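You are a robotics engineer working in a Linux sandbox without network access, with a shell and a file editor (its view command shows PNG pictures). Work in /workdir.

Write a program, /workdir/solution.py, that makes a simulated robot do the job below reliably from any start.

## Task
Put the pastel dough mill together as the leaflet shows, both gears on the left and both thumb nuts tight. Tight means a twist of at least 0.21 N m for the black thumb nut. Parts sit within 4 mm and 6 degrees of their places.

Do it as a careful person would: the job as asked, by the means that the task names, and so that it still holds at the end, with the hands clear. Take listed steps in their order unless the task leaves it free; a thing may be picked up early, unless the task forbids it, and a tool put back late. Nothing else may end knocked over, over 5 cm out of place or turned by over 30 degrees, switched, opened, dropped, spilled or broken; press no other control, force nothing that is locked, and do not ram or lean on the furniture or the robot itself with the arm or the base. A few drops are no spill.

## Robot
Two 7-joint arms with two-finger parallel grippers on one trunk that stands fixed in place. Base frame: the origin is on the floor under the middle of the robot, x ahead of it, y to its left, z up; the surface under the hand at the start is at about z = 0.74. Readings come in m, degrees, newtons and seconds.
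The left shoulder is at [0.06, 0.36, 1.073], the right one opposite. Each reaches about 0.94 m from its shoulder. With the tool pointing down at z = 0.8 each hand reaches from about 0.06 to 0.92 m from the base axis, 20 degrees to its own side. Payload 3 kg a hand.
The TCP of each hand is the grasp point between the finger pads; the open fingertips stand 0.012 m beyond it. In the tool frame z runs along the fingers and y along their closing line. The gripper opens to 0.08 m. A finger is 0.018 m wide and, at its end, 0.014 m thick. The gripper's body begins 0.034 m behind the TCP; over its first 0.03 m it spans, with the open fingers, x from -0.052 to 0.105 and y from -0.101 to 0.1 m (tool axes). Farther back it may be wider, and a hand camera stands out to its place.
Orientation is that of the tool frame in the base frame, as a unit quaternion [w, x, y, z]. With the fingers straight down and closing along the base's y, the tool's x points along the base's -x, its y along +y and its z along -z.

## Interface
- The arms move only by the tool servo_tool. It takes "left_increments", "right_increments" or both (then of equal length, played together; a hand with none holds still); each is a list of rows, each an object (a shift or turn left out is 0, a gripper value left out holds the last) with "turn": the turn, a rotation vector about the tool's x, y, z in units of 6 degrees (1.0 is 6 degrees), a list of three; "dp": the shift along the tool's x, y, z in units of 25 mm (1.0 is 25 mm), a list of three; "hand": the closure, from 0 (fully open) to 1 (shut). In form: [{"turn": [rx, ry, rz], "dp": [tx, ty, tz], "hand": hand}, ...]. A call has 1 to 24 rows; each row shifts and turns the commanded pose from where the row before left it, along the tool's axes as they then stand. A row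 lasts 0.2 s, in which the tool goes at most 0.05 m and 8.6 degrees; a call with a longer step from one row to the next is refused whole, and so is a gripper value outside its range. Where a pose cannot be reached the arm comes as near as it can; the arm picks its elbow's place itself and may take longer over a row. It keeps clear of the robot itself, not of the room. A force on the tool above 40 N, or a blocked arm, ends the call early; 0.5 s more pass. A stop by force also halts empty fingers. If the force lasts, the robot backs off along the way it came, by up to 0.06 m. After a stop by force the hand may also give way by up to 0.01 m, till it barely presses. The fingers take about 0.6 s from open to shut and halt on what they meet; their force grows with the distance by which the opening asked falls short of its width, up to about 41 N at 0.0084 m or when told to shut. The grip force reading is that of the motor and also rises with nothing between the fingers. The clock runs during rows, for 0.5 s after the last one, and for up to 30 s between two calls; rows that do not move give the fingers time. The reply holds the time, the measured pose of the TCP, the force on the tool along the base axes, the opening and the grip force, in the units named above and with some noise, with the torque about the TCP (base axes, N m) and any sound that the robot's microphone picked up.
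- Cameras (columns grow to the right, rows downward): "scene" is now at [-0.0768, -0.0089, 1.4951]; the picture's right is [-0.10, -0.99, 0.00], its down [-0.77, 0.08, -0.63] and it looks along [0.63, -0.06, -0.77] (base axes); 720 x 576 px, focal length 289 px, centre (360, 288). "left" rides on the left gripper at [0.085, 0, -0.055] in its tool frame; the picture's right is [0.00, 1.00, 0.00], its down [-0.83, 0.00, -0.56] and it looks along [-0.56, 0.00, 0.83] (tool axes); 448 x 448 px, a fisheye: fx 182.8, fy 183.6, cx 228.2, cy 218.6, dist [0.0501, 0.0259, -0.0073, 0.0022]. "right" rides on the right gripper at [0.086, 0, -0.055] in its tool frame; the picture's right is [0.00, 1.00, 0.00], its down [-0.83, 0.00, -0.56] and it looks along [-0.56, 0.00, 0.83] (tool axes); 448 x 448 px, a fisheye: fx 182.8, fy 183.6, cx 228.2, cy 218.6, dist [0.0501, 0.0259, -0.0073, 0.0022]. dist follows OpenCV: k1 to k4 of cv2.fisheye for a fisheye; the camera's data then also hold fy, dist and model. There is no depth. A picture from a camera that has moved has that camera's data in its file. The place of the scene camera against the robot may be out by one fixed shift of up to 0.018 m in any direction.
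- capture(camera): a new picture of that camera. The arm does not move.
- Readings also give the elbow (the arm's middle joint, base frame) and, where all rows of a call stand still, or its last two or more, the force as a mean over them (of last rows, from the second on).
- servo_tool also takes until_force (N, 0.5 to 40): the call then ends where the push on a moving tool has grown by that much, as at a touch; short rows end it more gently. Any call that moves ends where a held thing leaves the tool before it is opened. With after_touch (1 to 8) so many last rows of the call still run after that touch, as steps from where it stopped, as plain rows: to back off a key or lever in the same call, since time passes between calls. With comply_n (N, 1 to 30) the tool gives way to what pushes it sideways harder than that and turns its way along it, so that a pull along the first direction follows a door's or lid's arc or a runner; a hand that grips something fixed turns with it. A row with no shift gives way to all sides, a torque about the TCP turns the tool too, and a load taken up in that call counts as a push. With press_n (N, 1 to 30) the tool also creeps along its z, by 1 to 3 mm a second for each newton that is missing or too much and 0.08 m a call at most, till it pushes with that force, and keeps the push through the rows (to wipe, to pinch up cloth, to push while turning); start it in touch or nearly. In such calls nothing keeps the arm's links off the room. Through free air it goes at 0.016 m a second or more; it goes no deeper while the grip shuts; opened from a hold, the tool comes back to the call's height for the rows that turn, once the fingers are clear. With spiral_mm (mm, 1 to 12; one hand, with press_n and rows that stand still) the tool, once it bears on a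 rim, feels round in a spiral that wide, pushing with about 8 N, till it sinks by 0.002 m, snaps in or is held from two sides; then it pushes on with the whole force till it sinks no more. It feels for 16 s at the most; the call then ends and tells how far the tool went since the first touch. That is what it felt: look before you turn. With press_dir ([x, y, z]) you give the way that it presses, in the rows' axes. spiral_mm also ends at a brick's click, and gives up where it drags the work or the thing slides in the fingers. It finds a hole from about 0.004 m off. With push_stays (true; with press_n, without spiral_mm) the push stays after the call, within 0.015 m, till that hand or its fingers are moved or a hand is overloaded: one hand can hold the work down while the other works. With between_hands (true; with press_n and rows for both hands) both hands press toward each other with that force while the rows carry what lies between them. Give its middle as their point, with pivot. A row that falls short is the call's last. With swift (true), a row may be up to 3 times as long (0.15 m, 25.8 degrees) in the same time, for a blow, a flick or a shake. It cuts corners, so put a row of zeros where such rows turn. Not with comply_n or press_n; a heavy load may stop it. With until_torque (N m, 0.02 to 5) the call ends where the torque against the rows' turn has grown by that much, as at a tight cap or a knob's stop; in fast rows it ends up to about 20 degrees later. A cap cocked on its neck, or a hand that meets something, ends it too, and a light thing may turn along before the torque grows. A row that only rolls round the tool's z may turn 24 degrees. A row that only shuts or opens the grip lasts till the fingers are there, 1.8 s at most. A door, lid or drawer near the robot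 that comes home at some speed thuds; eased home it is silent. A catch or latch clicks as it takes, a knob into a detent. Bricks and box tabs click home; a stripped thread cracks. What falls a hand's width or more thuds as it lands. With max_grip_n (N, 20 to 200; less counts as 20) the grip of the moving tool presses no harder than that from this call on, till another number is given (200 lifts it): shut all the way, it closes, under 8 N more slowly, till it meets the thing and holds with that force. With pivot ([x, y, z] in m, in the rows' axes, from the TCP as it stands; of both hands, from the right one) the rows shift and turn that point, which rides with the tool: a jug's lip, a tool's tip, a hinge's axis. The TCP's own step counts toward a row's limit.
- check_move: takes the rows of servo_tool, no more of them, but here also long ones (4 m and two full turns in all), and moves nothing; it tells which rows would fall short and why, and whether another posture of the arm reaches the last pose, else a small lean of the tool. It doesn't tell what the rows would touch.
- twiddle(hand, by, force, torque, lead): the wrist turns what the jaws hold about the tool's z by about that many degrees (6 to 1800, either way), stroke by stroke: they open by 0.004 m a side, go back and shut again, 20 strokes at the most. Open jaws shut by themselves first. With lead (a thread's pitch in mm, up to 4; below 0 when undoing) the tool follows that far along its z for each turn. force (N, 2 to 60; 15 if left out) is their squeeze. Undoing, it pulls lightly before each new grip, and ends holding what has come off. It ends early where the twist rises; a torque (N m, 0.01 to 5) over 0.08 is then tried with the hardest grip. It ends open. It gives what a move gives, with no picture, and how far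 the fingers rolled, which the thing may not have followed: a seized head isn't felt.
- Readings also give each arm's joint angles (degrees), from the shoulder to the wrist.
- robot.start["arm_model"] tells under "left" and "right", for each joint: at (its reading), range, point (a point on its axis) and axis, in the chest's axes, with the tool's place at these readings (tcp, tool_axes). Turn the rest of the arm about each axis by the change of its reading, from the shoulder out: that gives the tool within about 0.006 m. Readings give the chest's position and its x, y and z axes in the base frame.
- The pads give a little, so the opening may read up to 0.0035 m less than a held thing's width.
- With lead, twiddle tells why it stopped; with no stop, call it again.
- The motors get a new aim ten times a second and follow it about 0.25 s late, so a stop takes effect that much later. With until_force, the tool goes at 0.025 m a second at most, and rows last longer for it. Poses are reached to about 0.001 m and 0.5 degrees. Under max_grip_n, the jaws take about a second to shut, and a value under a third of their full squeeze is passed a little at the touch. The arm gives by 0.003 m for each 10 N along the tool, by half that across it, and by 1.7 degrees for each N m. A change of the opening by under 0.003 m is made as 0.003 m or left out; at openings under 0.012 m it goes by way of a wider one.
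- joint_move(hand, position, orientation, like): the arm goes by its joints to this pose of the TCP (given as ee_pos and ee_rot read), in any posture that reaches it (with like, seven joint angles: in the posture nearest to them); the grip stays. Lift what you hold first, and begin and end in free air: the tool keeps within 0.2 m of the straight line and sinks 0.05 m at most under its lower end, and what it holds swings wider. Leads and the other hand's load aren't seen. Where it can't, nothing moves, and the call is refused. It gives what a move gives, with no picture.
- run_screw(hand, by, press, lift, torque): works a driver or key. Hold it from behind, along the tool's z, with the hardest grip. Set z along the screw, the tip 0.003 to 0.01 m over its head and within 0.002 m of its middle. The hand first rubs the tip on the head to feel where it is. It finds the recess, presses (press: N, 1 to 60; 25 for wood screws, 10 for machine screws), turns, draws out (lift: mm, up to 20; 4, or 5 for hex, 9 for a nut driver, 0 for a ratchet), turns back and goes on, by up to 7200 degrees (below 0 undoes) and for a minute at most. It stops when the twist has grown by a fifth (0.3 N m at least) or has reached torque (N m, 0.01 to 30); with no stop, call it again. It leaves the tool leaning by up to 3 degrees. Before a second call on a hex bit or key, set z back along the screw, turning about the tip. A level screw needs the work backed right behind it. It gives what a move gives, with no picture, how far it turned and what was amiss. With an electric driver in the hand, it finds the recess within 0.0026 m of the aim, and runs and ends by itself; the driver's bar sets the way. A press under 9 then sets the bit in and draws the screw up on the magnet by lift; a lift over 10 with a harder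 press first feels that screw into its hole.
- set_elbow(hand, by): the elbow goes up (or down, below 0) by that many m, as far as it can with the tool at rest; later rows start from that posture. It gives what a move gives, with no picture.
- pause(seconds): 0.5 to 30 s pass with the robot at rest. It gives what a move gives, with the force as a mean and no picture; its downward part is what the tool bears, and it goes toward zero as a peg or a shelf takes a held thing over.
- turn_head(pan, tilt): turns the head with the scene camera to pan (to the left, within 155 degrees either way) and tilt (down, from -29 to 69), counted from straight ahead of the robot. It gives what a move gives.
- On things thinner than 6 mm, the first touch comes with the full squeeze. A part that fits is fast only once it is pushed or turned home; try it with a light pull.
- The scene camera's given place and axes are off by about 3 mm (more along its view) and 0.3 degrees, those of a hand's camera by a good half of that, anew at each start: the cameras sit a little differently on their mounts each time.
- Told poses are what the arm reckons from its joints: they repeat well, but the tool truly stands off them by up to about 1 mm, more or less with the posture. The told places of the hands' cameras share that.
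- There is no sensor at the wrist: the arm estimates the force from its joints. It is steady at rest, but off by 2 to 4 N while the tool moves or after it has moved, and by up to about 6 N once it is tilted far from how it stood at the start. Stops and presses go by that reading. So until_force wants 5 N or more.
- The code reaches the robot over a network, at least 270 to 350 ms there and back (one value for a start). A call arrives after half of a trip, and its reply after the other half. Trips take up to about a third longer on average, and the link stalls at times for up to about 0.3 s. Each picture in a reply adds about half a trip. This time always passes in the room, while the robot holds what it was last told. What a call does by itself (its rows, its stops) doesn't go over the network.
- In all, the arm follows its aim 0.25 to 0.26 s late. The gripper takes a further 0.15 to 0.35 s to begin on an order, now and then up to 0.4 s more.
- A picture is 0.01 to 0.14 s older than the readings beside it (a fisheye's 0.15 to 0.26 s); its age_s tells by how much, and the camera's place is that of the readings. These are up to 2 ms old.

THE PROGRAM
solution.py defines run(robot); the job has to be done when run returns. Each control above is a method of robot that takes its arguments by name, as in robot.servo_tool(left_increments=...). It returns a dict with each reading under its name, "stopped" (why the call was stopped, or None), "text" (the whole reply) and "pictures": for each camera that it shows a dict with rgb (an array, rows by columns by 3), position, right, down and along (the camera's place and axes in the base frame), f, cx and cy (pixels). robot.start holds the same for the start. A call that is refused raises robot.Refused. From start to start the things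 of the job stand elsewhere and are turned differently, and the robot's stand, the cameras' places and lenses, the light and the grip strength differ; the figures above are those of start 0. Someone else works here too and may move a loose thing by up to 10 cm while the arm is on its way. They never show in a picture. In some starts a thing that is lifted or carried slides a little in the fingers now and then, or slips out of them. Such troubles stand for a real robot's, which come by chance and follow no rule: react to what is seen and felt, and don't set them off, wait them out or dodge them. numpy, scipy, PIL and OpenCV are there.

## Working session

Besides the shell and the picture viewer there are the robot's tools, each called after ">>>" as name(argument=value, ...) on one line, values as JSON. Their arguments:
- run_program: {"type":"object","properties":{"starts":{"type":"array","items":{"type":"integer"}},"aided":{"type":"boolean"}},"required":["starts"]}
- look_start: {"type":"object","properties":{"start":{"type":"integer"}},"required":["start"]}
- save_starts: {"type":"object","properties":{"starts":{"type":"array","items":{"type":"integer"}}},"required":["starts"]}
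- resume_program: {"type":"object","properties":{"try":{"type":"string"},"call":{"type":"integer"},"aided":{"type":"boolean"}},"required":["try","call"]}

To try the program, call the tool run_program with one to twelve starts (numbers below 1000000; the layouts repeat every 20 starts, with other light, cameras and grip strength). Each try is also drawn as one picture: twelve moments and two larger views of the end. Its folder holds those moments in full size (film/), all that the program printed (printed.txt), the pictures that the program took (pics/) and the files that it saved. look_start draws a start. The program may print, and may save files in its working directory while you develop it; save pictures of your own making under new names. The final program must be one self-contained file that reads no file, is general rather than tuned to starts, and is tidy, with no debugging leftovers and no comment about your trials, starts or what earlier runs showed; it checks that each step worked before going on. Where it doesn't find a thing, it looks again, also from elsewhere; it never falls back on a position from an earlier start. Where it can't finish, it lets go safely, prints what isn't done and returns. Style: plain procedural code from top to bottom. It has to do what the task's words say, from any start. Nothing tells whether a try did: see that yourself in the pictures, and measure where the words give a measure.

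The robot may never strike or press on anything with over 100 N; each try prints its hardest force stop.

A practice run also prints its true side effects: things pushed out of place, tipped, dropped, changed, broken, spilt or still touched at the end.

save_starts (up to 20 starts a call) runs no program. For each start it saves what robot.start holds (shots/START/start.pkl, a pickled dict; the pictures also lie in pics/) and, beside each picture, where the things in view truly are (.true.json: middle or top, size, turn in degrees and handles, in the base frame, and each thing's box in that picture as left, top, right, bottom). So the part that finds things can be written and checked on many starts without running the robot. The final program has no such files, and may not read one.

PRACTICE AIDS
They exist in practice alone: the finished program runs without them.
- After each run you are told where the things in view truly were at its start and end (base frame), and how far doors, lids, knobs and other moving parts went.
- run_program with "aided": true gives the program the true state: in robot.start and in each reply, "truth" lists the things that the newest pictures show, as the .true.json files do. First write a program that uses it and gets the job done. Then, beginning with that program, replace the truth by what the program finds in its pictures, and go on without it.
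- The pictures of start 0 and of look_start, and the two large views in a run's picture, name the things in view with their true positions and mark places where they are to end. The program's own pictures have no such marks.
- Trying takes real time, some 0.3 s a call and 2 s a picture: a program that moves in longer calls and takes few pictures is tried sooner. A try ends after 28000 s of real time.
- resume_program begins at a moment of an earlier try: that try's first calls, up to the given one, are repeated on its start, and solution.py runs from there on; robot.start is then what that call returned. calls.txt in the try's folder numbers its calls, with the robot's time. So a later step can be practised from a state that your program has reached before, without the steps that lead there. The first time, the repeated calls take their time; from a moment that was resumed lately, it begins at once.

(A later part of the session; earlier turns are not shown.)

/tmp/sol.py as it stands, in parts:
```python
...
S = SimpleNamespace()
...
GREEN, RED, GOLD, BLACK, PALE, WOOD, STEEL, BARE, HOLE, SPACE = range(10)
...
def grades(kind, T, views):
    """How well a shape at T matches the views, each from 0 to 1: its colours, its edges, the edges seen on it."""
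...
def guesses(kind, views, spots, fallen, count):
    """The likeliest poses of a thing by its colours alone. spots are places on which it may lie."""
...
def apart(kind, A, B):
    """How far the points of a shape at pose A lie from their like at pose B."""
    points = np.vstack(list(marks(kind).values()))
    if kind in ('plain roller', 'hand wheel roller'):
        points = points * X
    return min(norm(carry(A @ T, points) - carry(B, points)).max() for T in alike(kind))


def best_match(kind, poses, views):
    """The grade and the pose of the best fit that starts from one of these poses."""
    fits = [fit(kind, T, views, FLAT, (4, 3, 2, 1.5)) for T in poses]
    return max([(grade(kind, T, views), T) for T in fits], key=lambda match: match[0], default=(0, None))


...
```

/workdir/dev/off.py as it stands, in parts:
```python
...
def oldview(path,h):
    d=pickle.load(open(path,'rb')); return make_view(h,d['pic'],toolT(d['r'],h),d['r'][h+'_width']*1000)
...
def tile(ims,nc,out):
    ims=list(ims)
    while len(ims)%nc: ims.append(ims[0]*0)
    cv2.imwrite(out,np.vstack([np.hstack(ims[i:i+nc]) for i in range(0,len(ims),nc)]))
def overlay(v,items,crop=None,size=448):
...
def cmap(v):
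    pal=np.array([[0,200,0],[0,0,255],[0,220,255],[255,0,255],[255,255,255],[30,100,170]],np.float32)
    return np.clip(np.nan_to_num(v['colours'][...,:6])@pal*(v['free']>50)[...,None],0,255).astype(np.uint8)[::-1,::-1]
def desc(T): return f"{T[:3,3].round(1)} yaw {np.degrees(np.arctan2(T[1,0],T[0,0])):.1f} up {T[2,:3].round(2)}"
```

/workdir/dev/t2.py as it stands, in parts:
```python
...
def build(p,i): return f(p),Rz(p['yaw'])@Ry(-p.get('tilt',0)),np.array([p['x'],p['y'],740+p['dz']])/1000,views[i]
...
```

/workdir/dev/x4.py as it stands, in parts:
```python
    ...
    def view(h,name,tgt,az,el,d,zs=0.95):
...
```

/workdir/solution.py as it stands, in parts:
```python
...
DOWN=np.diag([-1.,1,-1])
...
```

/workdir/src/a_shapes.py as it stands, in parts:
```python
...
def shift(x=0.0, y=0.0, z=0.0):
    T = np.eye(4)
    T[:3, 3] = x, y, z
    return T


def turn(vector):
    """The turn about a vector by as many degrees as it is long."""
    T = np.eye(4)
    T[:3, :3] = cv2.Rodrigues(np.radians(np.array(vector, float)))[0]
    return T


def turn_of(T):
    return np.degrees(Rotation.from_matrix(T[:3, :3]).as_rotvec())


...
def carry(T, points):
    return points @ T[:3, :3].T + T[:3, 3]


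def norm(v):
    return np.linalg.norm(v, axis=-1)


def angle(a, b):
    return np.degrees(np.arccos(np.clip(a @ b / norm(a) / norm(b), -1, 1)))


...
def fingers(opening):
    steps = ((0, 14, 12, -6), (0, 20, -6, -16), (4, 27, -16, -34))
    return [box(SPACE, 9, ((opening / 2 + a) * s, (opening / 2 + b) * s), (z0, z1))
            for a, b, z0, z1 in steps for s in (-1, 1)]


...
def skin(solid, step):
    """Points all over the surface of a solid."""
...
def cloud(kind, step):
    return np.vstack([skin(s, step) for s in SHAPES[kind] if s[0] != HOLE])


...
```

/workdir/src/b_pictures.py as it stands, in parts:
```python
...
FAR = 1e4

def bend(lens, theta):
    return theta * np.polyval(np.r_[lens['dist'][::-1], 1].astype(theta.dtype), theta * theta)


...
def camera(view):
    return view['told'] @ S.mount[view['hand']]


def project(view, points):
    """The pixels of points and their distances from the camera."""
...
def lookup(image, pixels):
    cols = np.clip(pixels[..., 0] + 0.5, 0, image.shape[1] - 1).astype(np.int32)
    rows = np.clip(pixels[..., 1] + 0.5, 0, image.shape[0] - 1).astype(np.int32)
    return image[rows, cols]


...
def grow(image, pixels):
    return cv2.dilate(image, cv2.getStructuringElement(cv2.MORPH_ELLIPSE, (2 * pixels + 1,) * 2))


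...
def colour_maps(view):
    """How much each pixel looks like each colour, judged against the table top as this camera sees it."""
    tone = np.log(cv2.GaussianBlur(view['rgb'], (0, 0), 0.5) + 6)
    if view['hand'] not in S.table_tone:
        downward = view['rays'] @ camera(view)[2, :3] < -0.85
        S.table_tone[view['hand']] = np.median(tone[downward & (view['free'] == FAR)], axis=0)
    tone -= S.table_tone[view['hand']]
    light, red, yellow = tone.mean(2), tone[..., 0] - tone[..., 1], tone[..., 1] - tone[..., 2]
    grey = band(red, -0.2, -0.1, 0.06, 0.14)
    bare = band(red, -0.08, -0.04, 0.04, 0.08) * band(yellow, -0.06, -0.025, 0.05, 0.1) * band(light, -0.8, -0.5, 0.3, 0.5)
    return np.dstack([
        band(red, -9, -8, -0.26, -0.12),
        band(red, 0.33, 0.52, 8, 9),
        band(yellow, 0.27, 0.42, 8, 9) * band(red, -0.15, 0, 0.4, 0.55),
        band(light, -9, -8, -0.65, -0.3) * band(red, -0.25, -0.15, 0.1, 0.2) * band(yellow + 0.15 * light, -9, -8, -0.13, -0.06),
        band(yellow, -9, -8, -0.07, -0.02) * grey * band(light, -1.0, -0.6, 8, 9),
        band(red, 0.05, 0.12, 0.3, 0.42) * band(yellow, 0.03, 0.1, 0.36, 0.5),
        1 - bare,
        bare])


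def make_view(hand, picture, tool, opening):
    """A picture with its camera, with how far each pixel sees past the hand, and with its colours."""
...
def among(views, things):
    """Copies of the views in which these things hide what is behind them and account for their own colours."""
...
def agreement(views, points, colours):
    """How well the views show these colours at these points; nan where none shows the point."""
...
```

```bash
cd /workdir && ls src && cat > src/d_finding.py <<'E'


# ---------------------------------------------------------------- finding things

def grid(centre, reach, step, heights=(0,)):
    lines = [np.arange(c - r, c + r + 1e-6, step) for c, r in zip(centre, np.broadcast_to(reach, 2))]
    return np.stack(np.meshgrid(*lines, heights), -1).reshape(-1, 3)


def find_table(views):
    """The outline of the table top."""
    spots = grid((600, 0), (500, 800), 5)
    bare = np.nan_to_num(agreement(views, spots, BARE)).reshape(321, 201) > 0.6
    bare = cv2.morphologyEx(bare.astype(np.uint8), cv2.MORPH_OPEN, np.ones((5, 5)))
    patches = cv2.connectedComponents(grow(bare, 3))[1] * bare
    largest = patches == np.bincount(patches[patches > 0]).argmax()
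    return cv2.convexHull(spots[largest.ravel(), :2].astype(np.float32))[:, 0]


def on_table(points, margin=0.0):
    sides = np.roll(S.table, -1, 0) - S.table
    inward = sides[:, ::-1] * (-1, 1) / norm(sides)[:, None]
    return (points[..., :2] @ inward.T - (S.table * inward).sum(1)).min(-1) > margin


def blank_surroundings(view):
    """Takes the colours of floor and walls out of a view."""
    eye = camera(view)
    ways = view['rays'] @ eye[:3, :3].T
    off = ~on_table(eye[:3, 3] + ways * (eye[2, 3] / np.maximum(-ways[..., 2:], 1e-3)), 3)
    view['colours'][off] = np.nan
    return view
E
cat > dev/t3.py <<'E'
exec(open('/workdir/dev/off.py').read())
t0=time.time()
V=[oldview(f'runs/007_start0/s{h[0]}{i}.pkl',h) for h in('left','right') for i in (0,1,2,3)]
S.table=find_table(V); print(S.table.astype(int).tolist())
V=[blank_surroundings(v) for v in V]
print('views',time.time()-t0)
tile([cmap(V[i]) for i in (0,1,2,4,5,7)],3,'viz/b.png')
g=grid((600,0),(500,800),4); g=g[on_table(g)]
W=V; items=[]
for k in ['frame','leaflet','top plate','roller rest','hand wheel roller','plain roller','flour pan']+['thumb nut','top bearing','bottom bearing','spacer block']*3:
    t0=time.time(); G=guesses(k,W,g,False,4); t1=time.time()
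    sc,T=best_match(k,G,W); t2=time.time()
    if T is None: print(k,'none'); continue
    print(k,len(G),round(sc,2),grades(k,T,W),desc(T),'t %.1f %.1f'%(t1-t0,t2-t1))
    if sc>0.35: W=among(W,[SimpleNamespace(kind=k,pose=T)]); items.append((k,T))
tile([overlay(V[i],items,size=700) for i in (1,7)],2,'viz/a.png')
E
python3 dev/t3.py
```

```text
a_shapes.py
b_pictures.py
c_matching.py
[[750, 575], [745, 630], [740, 635], [730, 640], [620, 645], [315, 645], [315, 205], [460, 95], [480, 95], [690, 205], [695, 225], [750, 555]]
views 0.5111682415008545
frame 4 0.14 [0.   0.13 0.45] [316. 632.   0.] yaw -20.7 up [0. 0. 1.] t 0.1 0.4
leaflet 4 0.09 [0.02 0.18 0.06] [604.1 302.8   5. ] yaw -69.8 up [0.   0.87 0.48] t 0.1 0.3
top plate 8 0.16 [0.   0.17 0.49] [396.2 645.4  14. ] yaw -166.9 up [ 0. -0.  1.] t 0.7 0.2
roller rest 4 0.25 [0.01 0.2  0.84] [644.1 184.1   0. ] yaw -24.7 up [-0.  0.  1.] t 0.0 0.5
hand wheel roller 8 0.37 [0.4  0.25 0.54] [721.7 189.5  27.4] yaw -169.5 up [0.07 0.   1.  ] t 0.1 0.6
plain roller 6 0.15 [0.   0.2  0.35] [222.5 300.1  20. ] yaw -170.1 up [-0. -0.  1.] t 0.1 0.2
flour pan 4 0.49 [0.58 0.37 0.56] [368.9 303.6   0. ] yaw 102.3 up [ 0. -0.  1.] t 0.4 0.2
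thumb nut 4 0.29 [0.   0.37 0.73] [358.6 323.6   0. ] yaw 120.0 up [ 0. -0.  1.] t 0.1 0.1
top bearing 4 0.67 [0.65 0.55 0.94] [597.1 285.3  -0. ] yaw -83.6 up [0. 0. 1.] t 0.0 0.2
bottom bearing 4 0.72 [0.71 0.61 0.95] [488.5 194.5  -0. ] yaw -56.6 up [ 0. -0.  1.] t 0.0 0.2
spacer block 4 0.51 [0.46 0.36 0.93] [728.  480.6  -0. ] yaw -96.6 up [-0. -0.  1.] t 0.1 0.2
thumb nut 4 0.29 [0.   0.37 0.73] [358.6 323.6   0. ] yaw 120.0 up [ 0. -0.  1.] t 0.1 0.1
top bearing 4 0.33 [0.09 0.29 0.89] [631.8 186.9   0. ] yaw 154.6 up [ 0. -0.  1.] t 0.0 0.1
bottom bearing 4 0.69 [0.66 0.59 0.96] [544.4 166.4  -0. ] yaw -61.9 up [0. 0. 1.] t 0.0 0.2
spacer block 4 0.49 [0.35 0.44 0.86] [517. 375.   0.] yaw 157.9 up [ 0. -0.  1.] t 0.0 0.2
thumb nut 4 0.29 [0.   0.37 0.73] [358.6 323.6   0. ] yaw 120.0 up [ 0. -0.  1.] t 0.1 0.1
top bearing 4 0.33 [0.09 0.29 0.89] [631.8 186.9   0. ] yaw 154.6 up [ 0. -0.  1.] t 0.0 0.1
bottom bearing none
spacer block 4 0.49 [0.35 0.4  0.92] [716.2 411.3   0. ] yaw 79.2 up [-0. -0.  1.] t 0.0 0.2
```

View /workdir/viz/b.png

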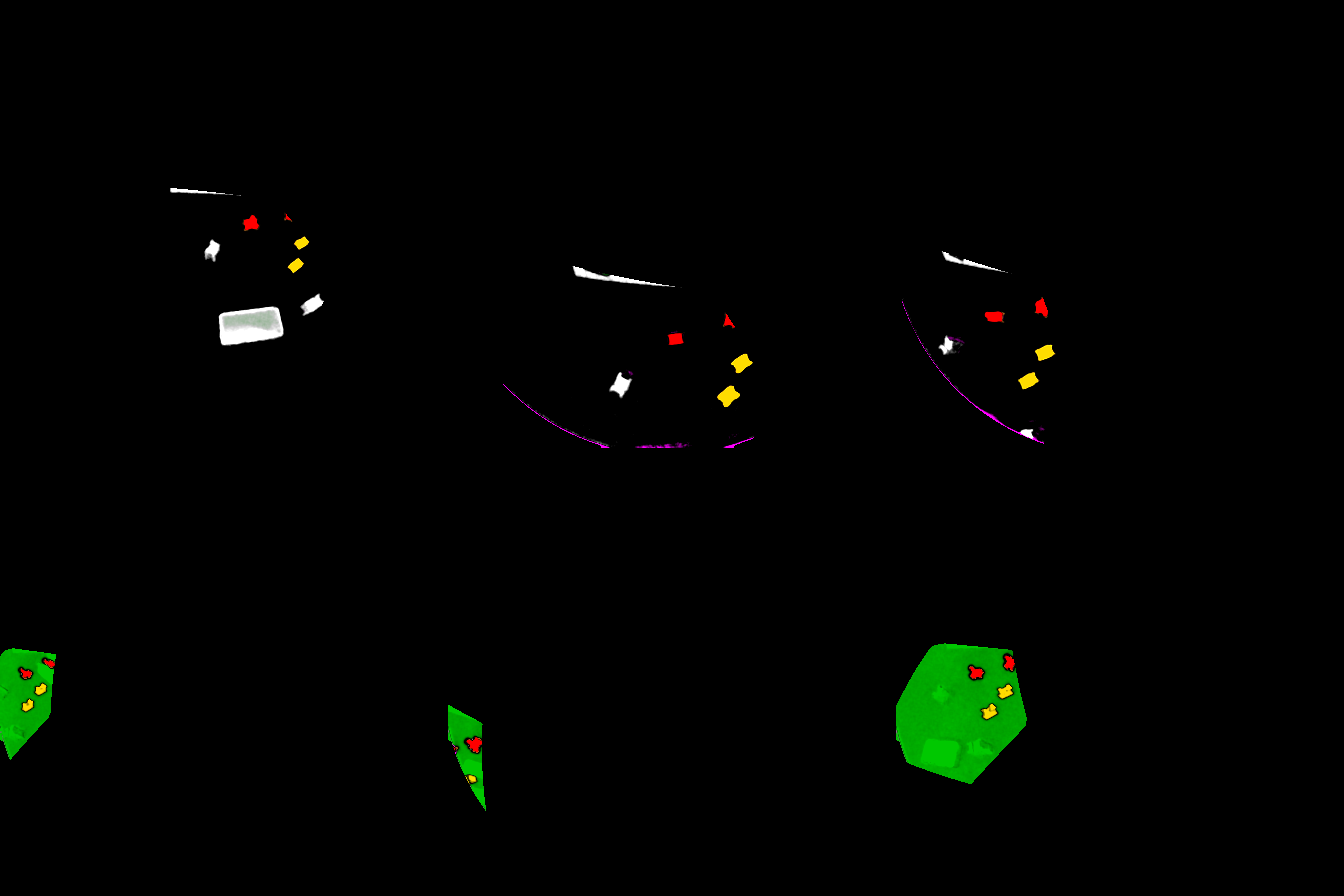

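View /workdir/viz/a.png

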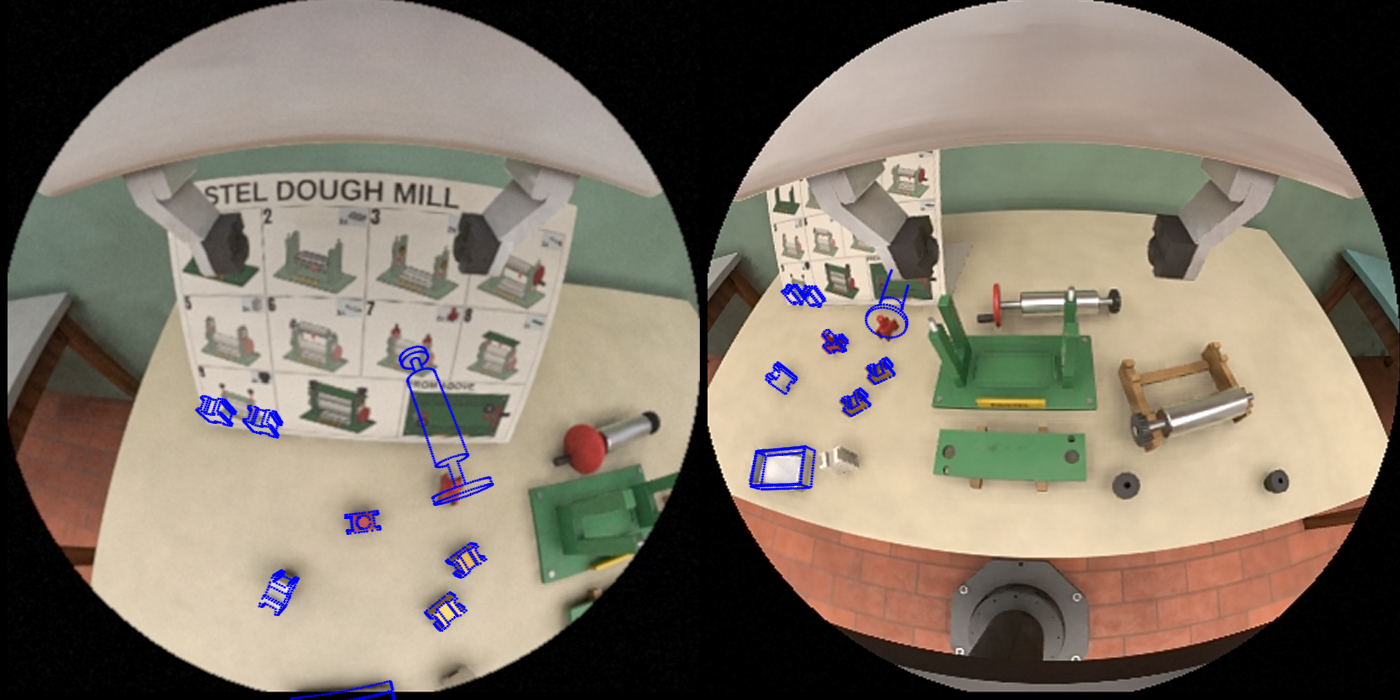

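```bash
cd /workdir && python3 - <<'E'
s=open('src/b_pictures.py').read()
s=s.replace('''        downward = view['rays'] @ camera(view)[2, :3] < -0.85
        S.table_tone[view['hand']] = np.median(tone[downward & (view['free'] == FAR)], axis=0)
''','''        pixels, distance = project(view, grid((550, 0), (170, 520), 10))
        S.table_tone[view['hand']] = np.median(lookup(tone, pixels)[distance < lookup(view['free'], pixels)], axis=0)
''')
s=s.replace('''def bend(''','''def grid(centre, reach, step, heights=(0,)):
    lines = [np.arange(c - r, c + r + 1e-6, step) for c, r in zip(centre, np.broadcast_to(reach, 2))]
    return np.stack(np.meshgrid(*lines, heights), -1).reshape(-1, 3).astype(float)


def bend(''')
open('src/b_pictures.py','w').write(s)
s=open('src/d_finding.py').read()
a=s.index('def grid('); b=s.index('def find_table')
open('src/d_finding.py','w').write(s[:a]+s[b:])
E
cat > src/e_moving.py <<'E'


# ---------------------------------------------------------------- moving the arms

SIDE = {'left': 1, 'right': -1}
OTHER = {'left': 'right', 'right': 'left'}
MAP_CORNER, MAP_CELL, MAP_SIZE = np.array([0.0, -900.0]), 1.5, (800, 1200)


class Setback(Exception):
    """A step did not go as planned."""


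def call(name, **arguments):
    reply = getattr(S.robot, name)(**arguments)
    S.read.update(reply)
    return reply


def tool(hand):
    T = shift(*(np.array(S.read[hand + '_ee_pos']) * 1000 - TABLE))
    T[:3, :3] = Rotation.from_quat(np.roll(S.read[hand + '_ee_rot'], -1)).as_matrix()
    return T


def opening(hand):
    return S.read[hand + '_width'] * 1000


def look(hand):
    view = make_view(hand, call('capture', camera=hand)['pictures'][hand], tool(hand), opening(hand))
    return view if S.table is None else blank_surroundings(view)


def set_opening(hand, width):
    call('servo_tool', **{hand + '_increments': [{'hand': float(np.clip(1 - width / 80, 0, 1))}]})


def rows_through(start, poses):
    steps = [inv(A) @ B for A, B in zip([start] + poses, poses)]
    return [{'dp': (T[:3, 3] / 25).tolist(), 'turn': (turn_of(T) / 6).tolist()} for T in steps]


def line(A, B, stride, swing=6.0):
    """Poses from A to B, at most stride mm and swing degrees apart."""
    way, spin = B[:3, 3] - A[:3, 3], turn_of(inv(A) @ B)
    count = max(1, int(np.ceil(max(norm(way) / stride, norm(spin) / swing))))
    return [shift(*way * k / count) @ A @ turn(spin * k / count) for k in range(1, count + 1)]


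def note_stop(hand, reply):
    """Takes the hand's pose as its aim after a call that ended on its own terms."""
    S.aim[hand] = tool(hand)
    if 'left the tool' in (reply['stopped'] or ''):
        raise Setback('it slipped out of the fingers')


def follow(hand, poses, **options):
    """Takes the hand through the poses. Tells whether it got to the last one."""
    for k in range(0, len(poses), 24):
        reply = call('servo_tool', **{hand + '_increments': rows_through(S.aim[hand], poses[k:k + 24])}, **options)
        aim = poses[k:k + 24][-1]
        miss = tool(hand)[:3, 3] - aim[:3, 3]
        if reply['stopped'] or norm(miss) > 6 or norm(turn_of(inv(aim) @ tool(hand))) > 2.5:
            note_stop(hand, reply)
            return False
        S.aim[hand] = aim
    return True


def ease(hand, goal, stride=5.0):
    """Moves straight and slowly, and stops at a touch. Tells whether the hand got there."""
    return follow(hand, line(S.aim[hand], goal, stride, 2), until_force=9)


def map_cells(points):
    return tuple(np.clip((points[..., k] - MAP_CORNER[k]) / MAP_CELL, 0, MAP_SIZE[k] - 1).astype(np.int32) for k in (0, 1))


def height_map(things, margin):
    """The height of the highest thing within margin of each place on the table."""
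    heights = np.zeros(MAP_SIZE, np.float32)
    for thing in things:
        points = carry(thing.pose, cloud(thing.kind, 2.0))
        np.maximum.at(heights, map_cells(points), points[:, 2] + 12 * (thing.kind == 'leaflet'))
    return grow(heights, max(1, round(margin / MAP_CELL)))


def clearance(heights, T, points):
    points = carry(T, points)
    return (points[:, 2] - heights[map_cells(points)]).min()


@lru_cache(None)
def finger_points(width):
    return np.vstack([skin(solid, 4) for solid in fingers(width)])


@lru_cache(None)
def hand_points():
    return np.vstack([skin(solid, 8) for solid in PALM + WRIST])


def polar(hand, T):
    """A tool pose as distance and bearing from the shoulder, roll of the wrist, height and lean."""
    x, y = T[:2, 3] - (60, 360 * SIDE[hand])
    bearing = np.degrees(np.arctan2(y, x))
    axis = np.cross(-Z, T[:3, 2])
    lean = axis / (norm(axis) + 1e-12) * angle(-Z, T[:3, 2])
    yaw = turn_of(turn(-lean) @ T @ DOWN)[2]
    centre = -45 * SIDE[hand]
    return np.r_[np.hypot(x, y), bearing, (yaw - bearing - centre + 180) % 360 - 180 + centre, T[2, 3], lean[:2]]


def from_polar(hand, values):
    radius, bearing, roll, z = values[:4]
    x, y = radius * np.cos(np.radians(bearing)), radius * np.sin(np.radians(bearing))
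    return shift(60 + x, 360 * SIDE[hand] + y, z) @ turn(np.r_[values[4:], 0]) @ turn((bearing + roll) * Z) @ DOWN


def arc(hand, A, B, stride, swing):
    """Poses from A to B that swing round the shoulder and keep the wrist within its range."""
    a, b = polar(hand, A), polar(hand, B)
    d = b - a
    length = norm(np.r_[d[0], np.radians(d[1]) * max(a[0], b[0]), d[3]])
    count = max(1, int(np.ceil(max(length / stride, np.hypot(d[1] + d[2], norm(d[4:])) / swing))))
    return [from_polar(hand, a + d * k / count) for k in range(1, count + 1)]


def paced(poses, stride, swing):
    """Rows along a finely divided path, which speed up and slow down gently."""
    fine = [poses[0]] + [T for A, B in zip(poses, poses[1:]) for T in line(A, B, 1.5, 0.5)]
    work = np.cumsum([0] + [max(norm(B[:3, 3] - A[:3, 3]) / stride, norm(turn_of(inv(A) @ B)) / swing)
                            for A, B in zip(fine, fine[1:])])
    pace = np.ones(int(np.ceil(work[-1])) + 1)
    pace[[0, -1]] = 0.5
    return [fine[min(k, len(fine) - 1)] for k in np.searchsorted(work, np.cumsum(pace) / pace.sum() * work[-1] - 1e-9)]


def travel(hand, goal):
    """Takes the hand, and what it holds, over everything on the way to a pose, no higher than it must."""
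    load = S.held if S.held is not None and S.held.hand == hand else None
    heights = height_map([thing for thing in S.things if thing is not load], 14)
    points = np.vstack([hand_points(), finger_points(round(opening(hand)))])
    if load:
        points = np.vstack([points, carry(load.grip, cloud(load.kind, 4.0))])
    else:
        heights = np.maximum(heights, 70)
    path = [S.aim[hand]] + arc(hand, S.aim[hand], goal, 10, 5)
    need = np.array([T[2, 3] + 16 - clearance(heights, T, points) for T in path])
    need[[0, -1]] = np.maximum(need[[0, -1]], (path[0][2, 3], goal[2, 3]))
    if not load:
        need = np.maximum(need, [T[2, 3] for T in path])
    order = np.arange(len(need))
    need = np.minimum(np.maximum.accumulate(need), np.maximum.accumulate(need[::-1])[::-1])
    need = (need - 14 * np.maximum(np.abs(order - order[:, None]) - 1, 0)).max(1)
    need[0] = max(need[0], path[0][2, 3])
    route = [path[0]] + [shift(z=z - T[2, 3]) @ T for z, T in zip(need, path)]
    if not follow(hand, paced(route, *((22, 6) if load else (38, 7.8)))):
        raise Setback('the %s arm was held up on its way' % hand)
    if need[-1] > goal[2, 3] + 0.5 and not ease(hand, goal):
        raise Setback('the %s hand touched something on its way down' % hand)


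def within_reach(hand, poses):
    """Whether the arm can go through these poses in turn."""
    path = [T for A, B in zip([S.aim[hand]] + poses, poses) for T in arc(hand, A, B, 250, 70)]
    try:
        return 'every row is in reach' in call('check_move', **{hand + '_increments': rows_through(S.aim[hand], path)})['text']
    except S.robot.Refused:
        return False


def park(hand):
    goal = shift(400, 620 * SIDE[hand], 350) @ DOWN
    if norm(S.aim[hand][:3, 3] - goal[:3, 3]) > 30:
        travel(hand, goal)
E
cat > dev/log.py <<'E'


# ---- development only: logs every reply
import pickle as _pk, time as _tm
_run = run
def run(robot):
    f = open('log.pkl', 'wb')
    def strip(r):
        r = dict(r); r['pictures'] = {c: {k: v for k, v in p.items() if k != 'rgb'} for c, p in (r.get('pictures') or {}).items()}
        return r
    _pk.dump(('start', {}, strip(robot.start)), f)
    class W:
        start = robot.start; Refused = robot.Refused
        def __getattr__(s, n):
            def g(**kw):
                try: r = getattr(robot, n)(**kw)
                except robot.Refused as e:
                    _pk.dump((n, kw, str(e)), f); f.flush(); raise
                _pk.dump((n, kw, strip(r)), f); f.flush(); return r
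            return g
    t0, c0 = _tm.time(), _tm.process_time()
    try: _run(W())
    finally: print('real %.0f cpu %.0f' % (_tm.time() - t0, _tm.process_time() - c0))
E
cat > dev/y1.py <<'E'


def run(robot):
    S.robot, S.read, S.table, S.things, S.held = robot, dict(robot.start), None, [], None
    S.rays, S.table_tone, S.mount = {}, {}, {h: np.eye(4) for h in SIDE}
    S.aim = {h: tool(h) for h in SIDE}
    park('right'); views = []
    for h, places in (('left', ((420, 300), (680, 300), (680, 0))), ('right', ((680, -300), (420, -300), (420, 0)))):
        for p in places:
            travel(h, shift(*p, 310) @ DOWN); views.append(look(h))
        if h == 'left': park(h)
    S.table = find_table(views); views = [blank_surroundings(v) for v in views]
    g = grid((550, 0), (200, 200), 5)
    sc, F = best_match('frame', guesses('frame', views, g, False, 3), views)
    print(sc, F[:3, 3])
    S.things = [SimpleNamespace(kind='frame', pose=F)]
    for h in ('right', 'left'):
        s = SIDE[h]
        for x, y, z, yaw in ((-30, 0, 230, 0), (0, 10 * s, 190, -100 * s), (10, -20 * s, 210, 60 * s)):
            travel(h, shift(F[0, 3] + x, F[1, 3] + y, z) @ turn(yaw * Z) @ DOWN); look(h)
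        park(h)
E
cat > build.sh <<'E'
#!/bin/bash
# build.sh [extra files...]  -> solution.py
cd /workdir; cat src/*.py "$@" > solution.py; python3 -m py_compile solution.py && wc -l solution.py
E
chmod +x build.sh; ./build.sh dev/y1.py dev/log.py; python3 dev/t3.py | cut -c1-150
```

```text
785 solution.py
[[1020, 55], [1015, 90], [1010, 105], [800, 645], [385, 645], [320, 640], [315, 635], [310, 235], [310, -740], [895, -740], [1010, -735], [1015, -720]
views 0.45122337341308594
frame 1 0.69 [0.93 0.45 0.72] [555.1 -50.2   0. ] yaw 0.2 up [-0.  0.  1.] t 0.1 0.2
leaflet 4 0.43 [0.69 0.34 0.07] [710.1 282.8   5. ] yaw -90.3 up [-0.    0.87  0.48] t 0.2 0.3
top plate 8 0.74 [0.92 0.53 0.8 ] [424.5 -50.3  14. ] yaw -90.6 up [0. 0. 1.] t 0.6 0.3
roller rest 4 0.42 [0.4  0.31 0.7 ] [ 543.5 -284.2    0. ] yaw -80.1 up [-0. -0.  1.] t 0.3 0.5
hand wheel roller 2 0.63 [0.78 0.53 0.52] [ 665.2 -114.4   27.4] yaw 96.7 up [0.08 0.   1.  ] t 0.4 0.1
plain roller 8 0.2 [0.   0.13 0.72] [ 829.4 -834.4   20. ] yaw -93.9 up [-0. -0.  1.] t 0.7 0.2
flour pan 4 0.61 [0.82 0.42 0.55] [369.1 303.5  -0. ] yaw -85.4 up [ 0. -0.  1.] t 0.3 0.2
thumb nut 4 0.51 [0.46 0.36 0.88] [798.8 139.8   0. ] yaw 100.0 up [-0.  0.  1.] t 0.1 0.1
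top bearing 4 0.68 [0.75 0.49 0.94] [626.9 180.7   0. ] yaw -17.6 up [ 0. -0.  1.] t 0.1 0.2
bottom bearing 4 0.73 [0.74 0.61 0.95] [488.5 194.5  -0. ] yaw -56.6 up [ 0. -0.  1.] t 0.0 0.2
spacer block 4 0.62 [0.57 0.52 0.89] [519.8 374.4   0. ] yaw -33.6 up [-0. -0.  1.] t 0.1 0.2
thumb nut 4 0.29 [0.   0.33 0.77] [368.3 327.1   0. ] yaw -180.0 up [0. 0. 1.] t 0.1 0.1
top bearing 4 0.69 [0.7  0.55 0.94] [597.1 285.4   0. ] yaw 96.5 up [-0. -0.  1.] t 0.0 0.2
bottom bearing 4 0.71 [0.71 0.6  0.95] [544.4 166.4  -0. ] yaw -61.8 up [0. 0. 1.] t 0.0 0.1
spacer block 4 0.54 [0.57 0.34 0.86] [692.7 102.6  -0. ] yaw 78.4 up [-0.  0.  1.] t 0.1 0.2
thumb nut 4 0.29 [0.   0.33 0.77] [368.3 327.1   0. ] yaw -180.0 up [0. 0. 1.] t 0.1 0.1
top bearing 4 0.28 [0.01 0.25 0.87] [675.2 -34.3  -0. ] yaw -15.9 up [-0. -0.  1.] t 0.0 0.1
bottom bearing 4 0.38 [0.15 0.35 0.89] [ 558.8 -349.9    0. ] yaw 50.3 up [-0.  0.  1.] t 0.0 0.1
spacer block 4 0.6 [0.46 0.59 0.87] [399.7 181.4  -0. ] yaw -65.5 up [-0. -0.  1.] t 0.1 0.1
```

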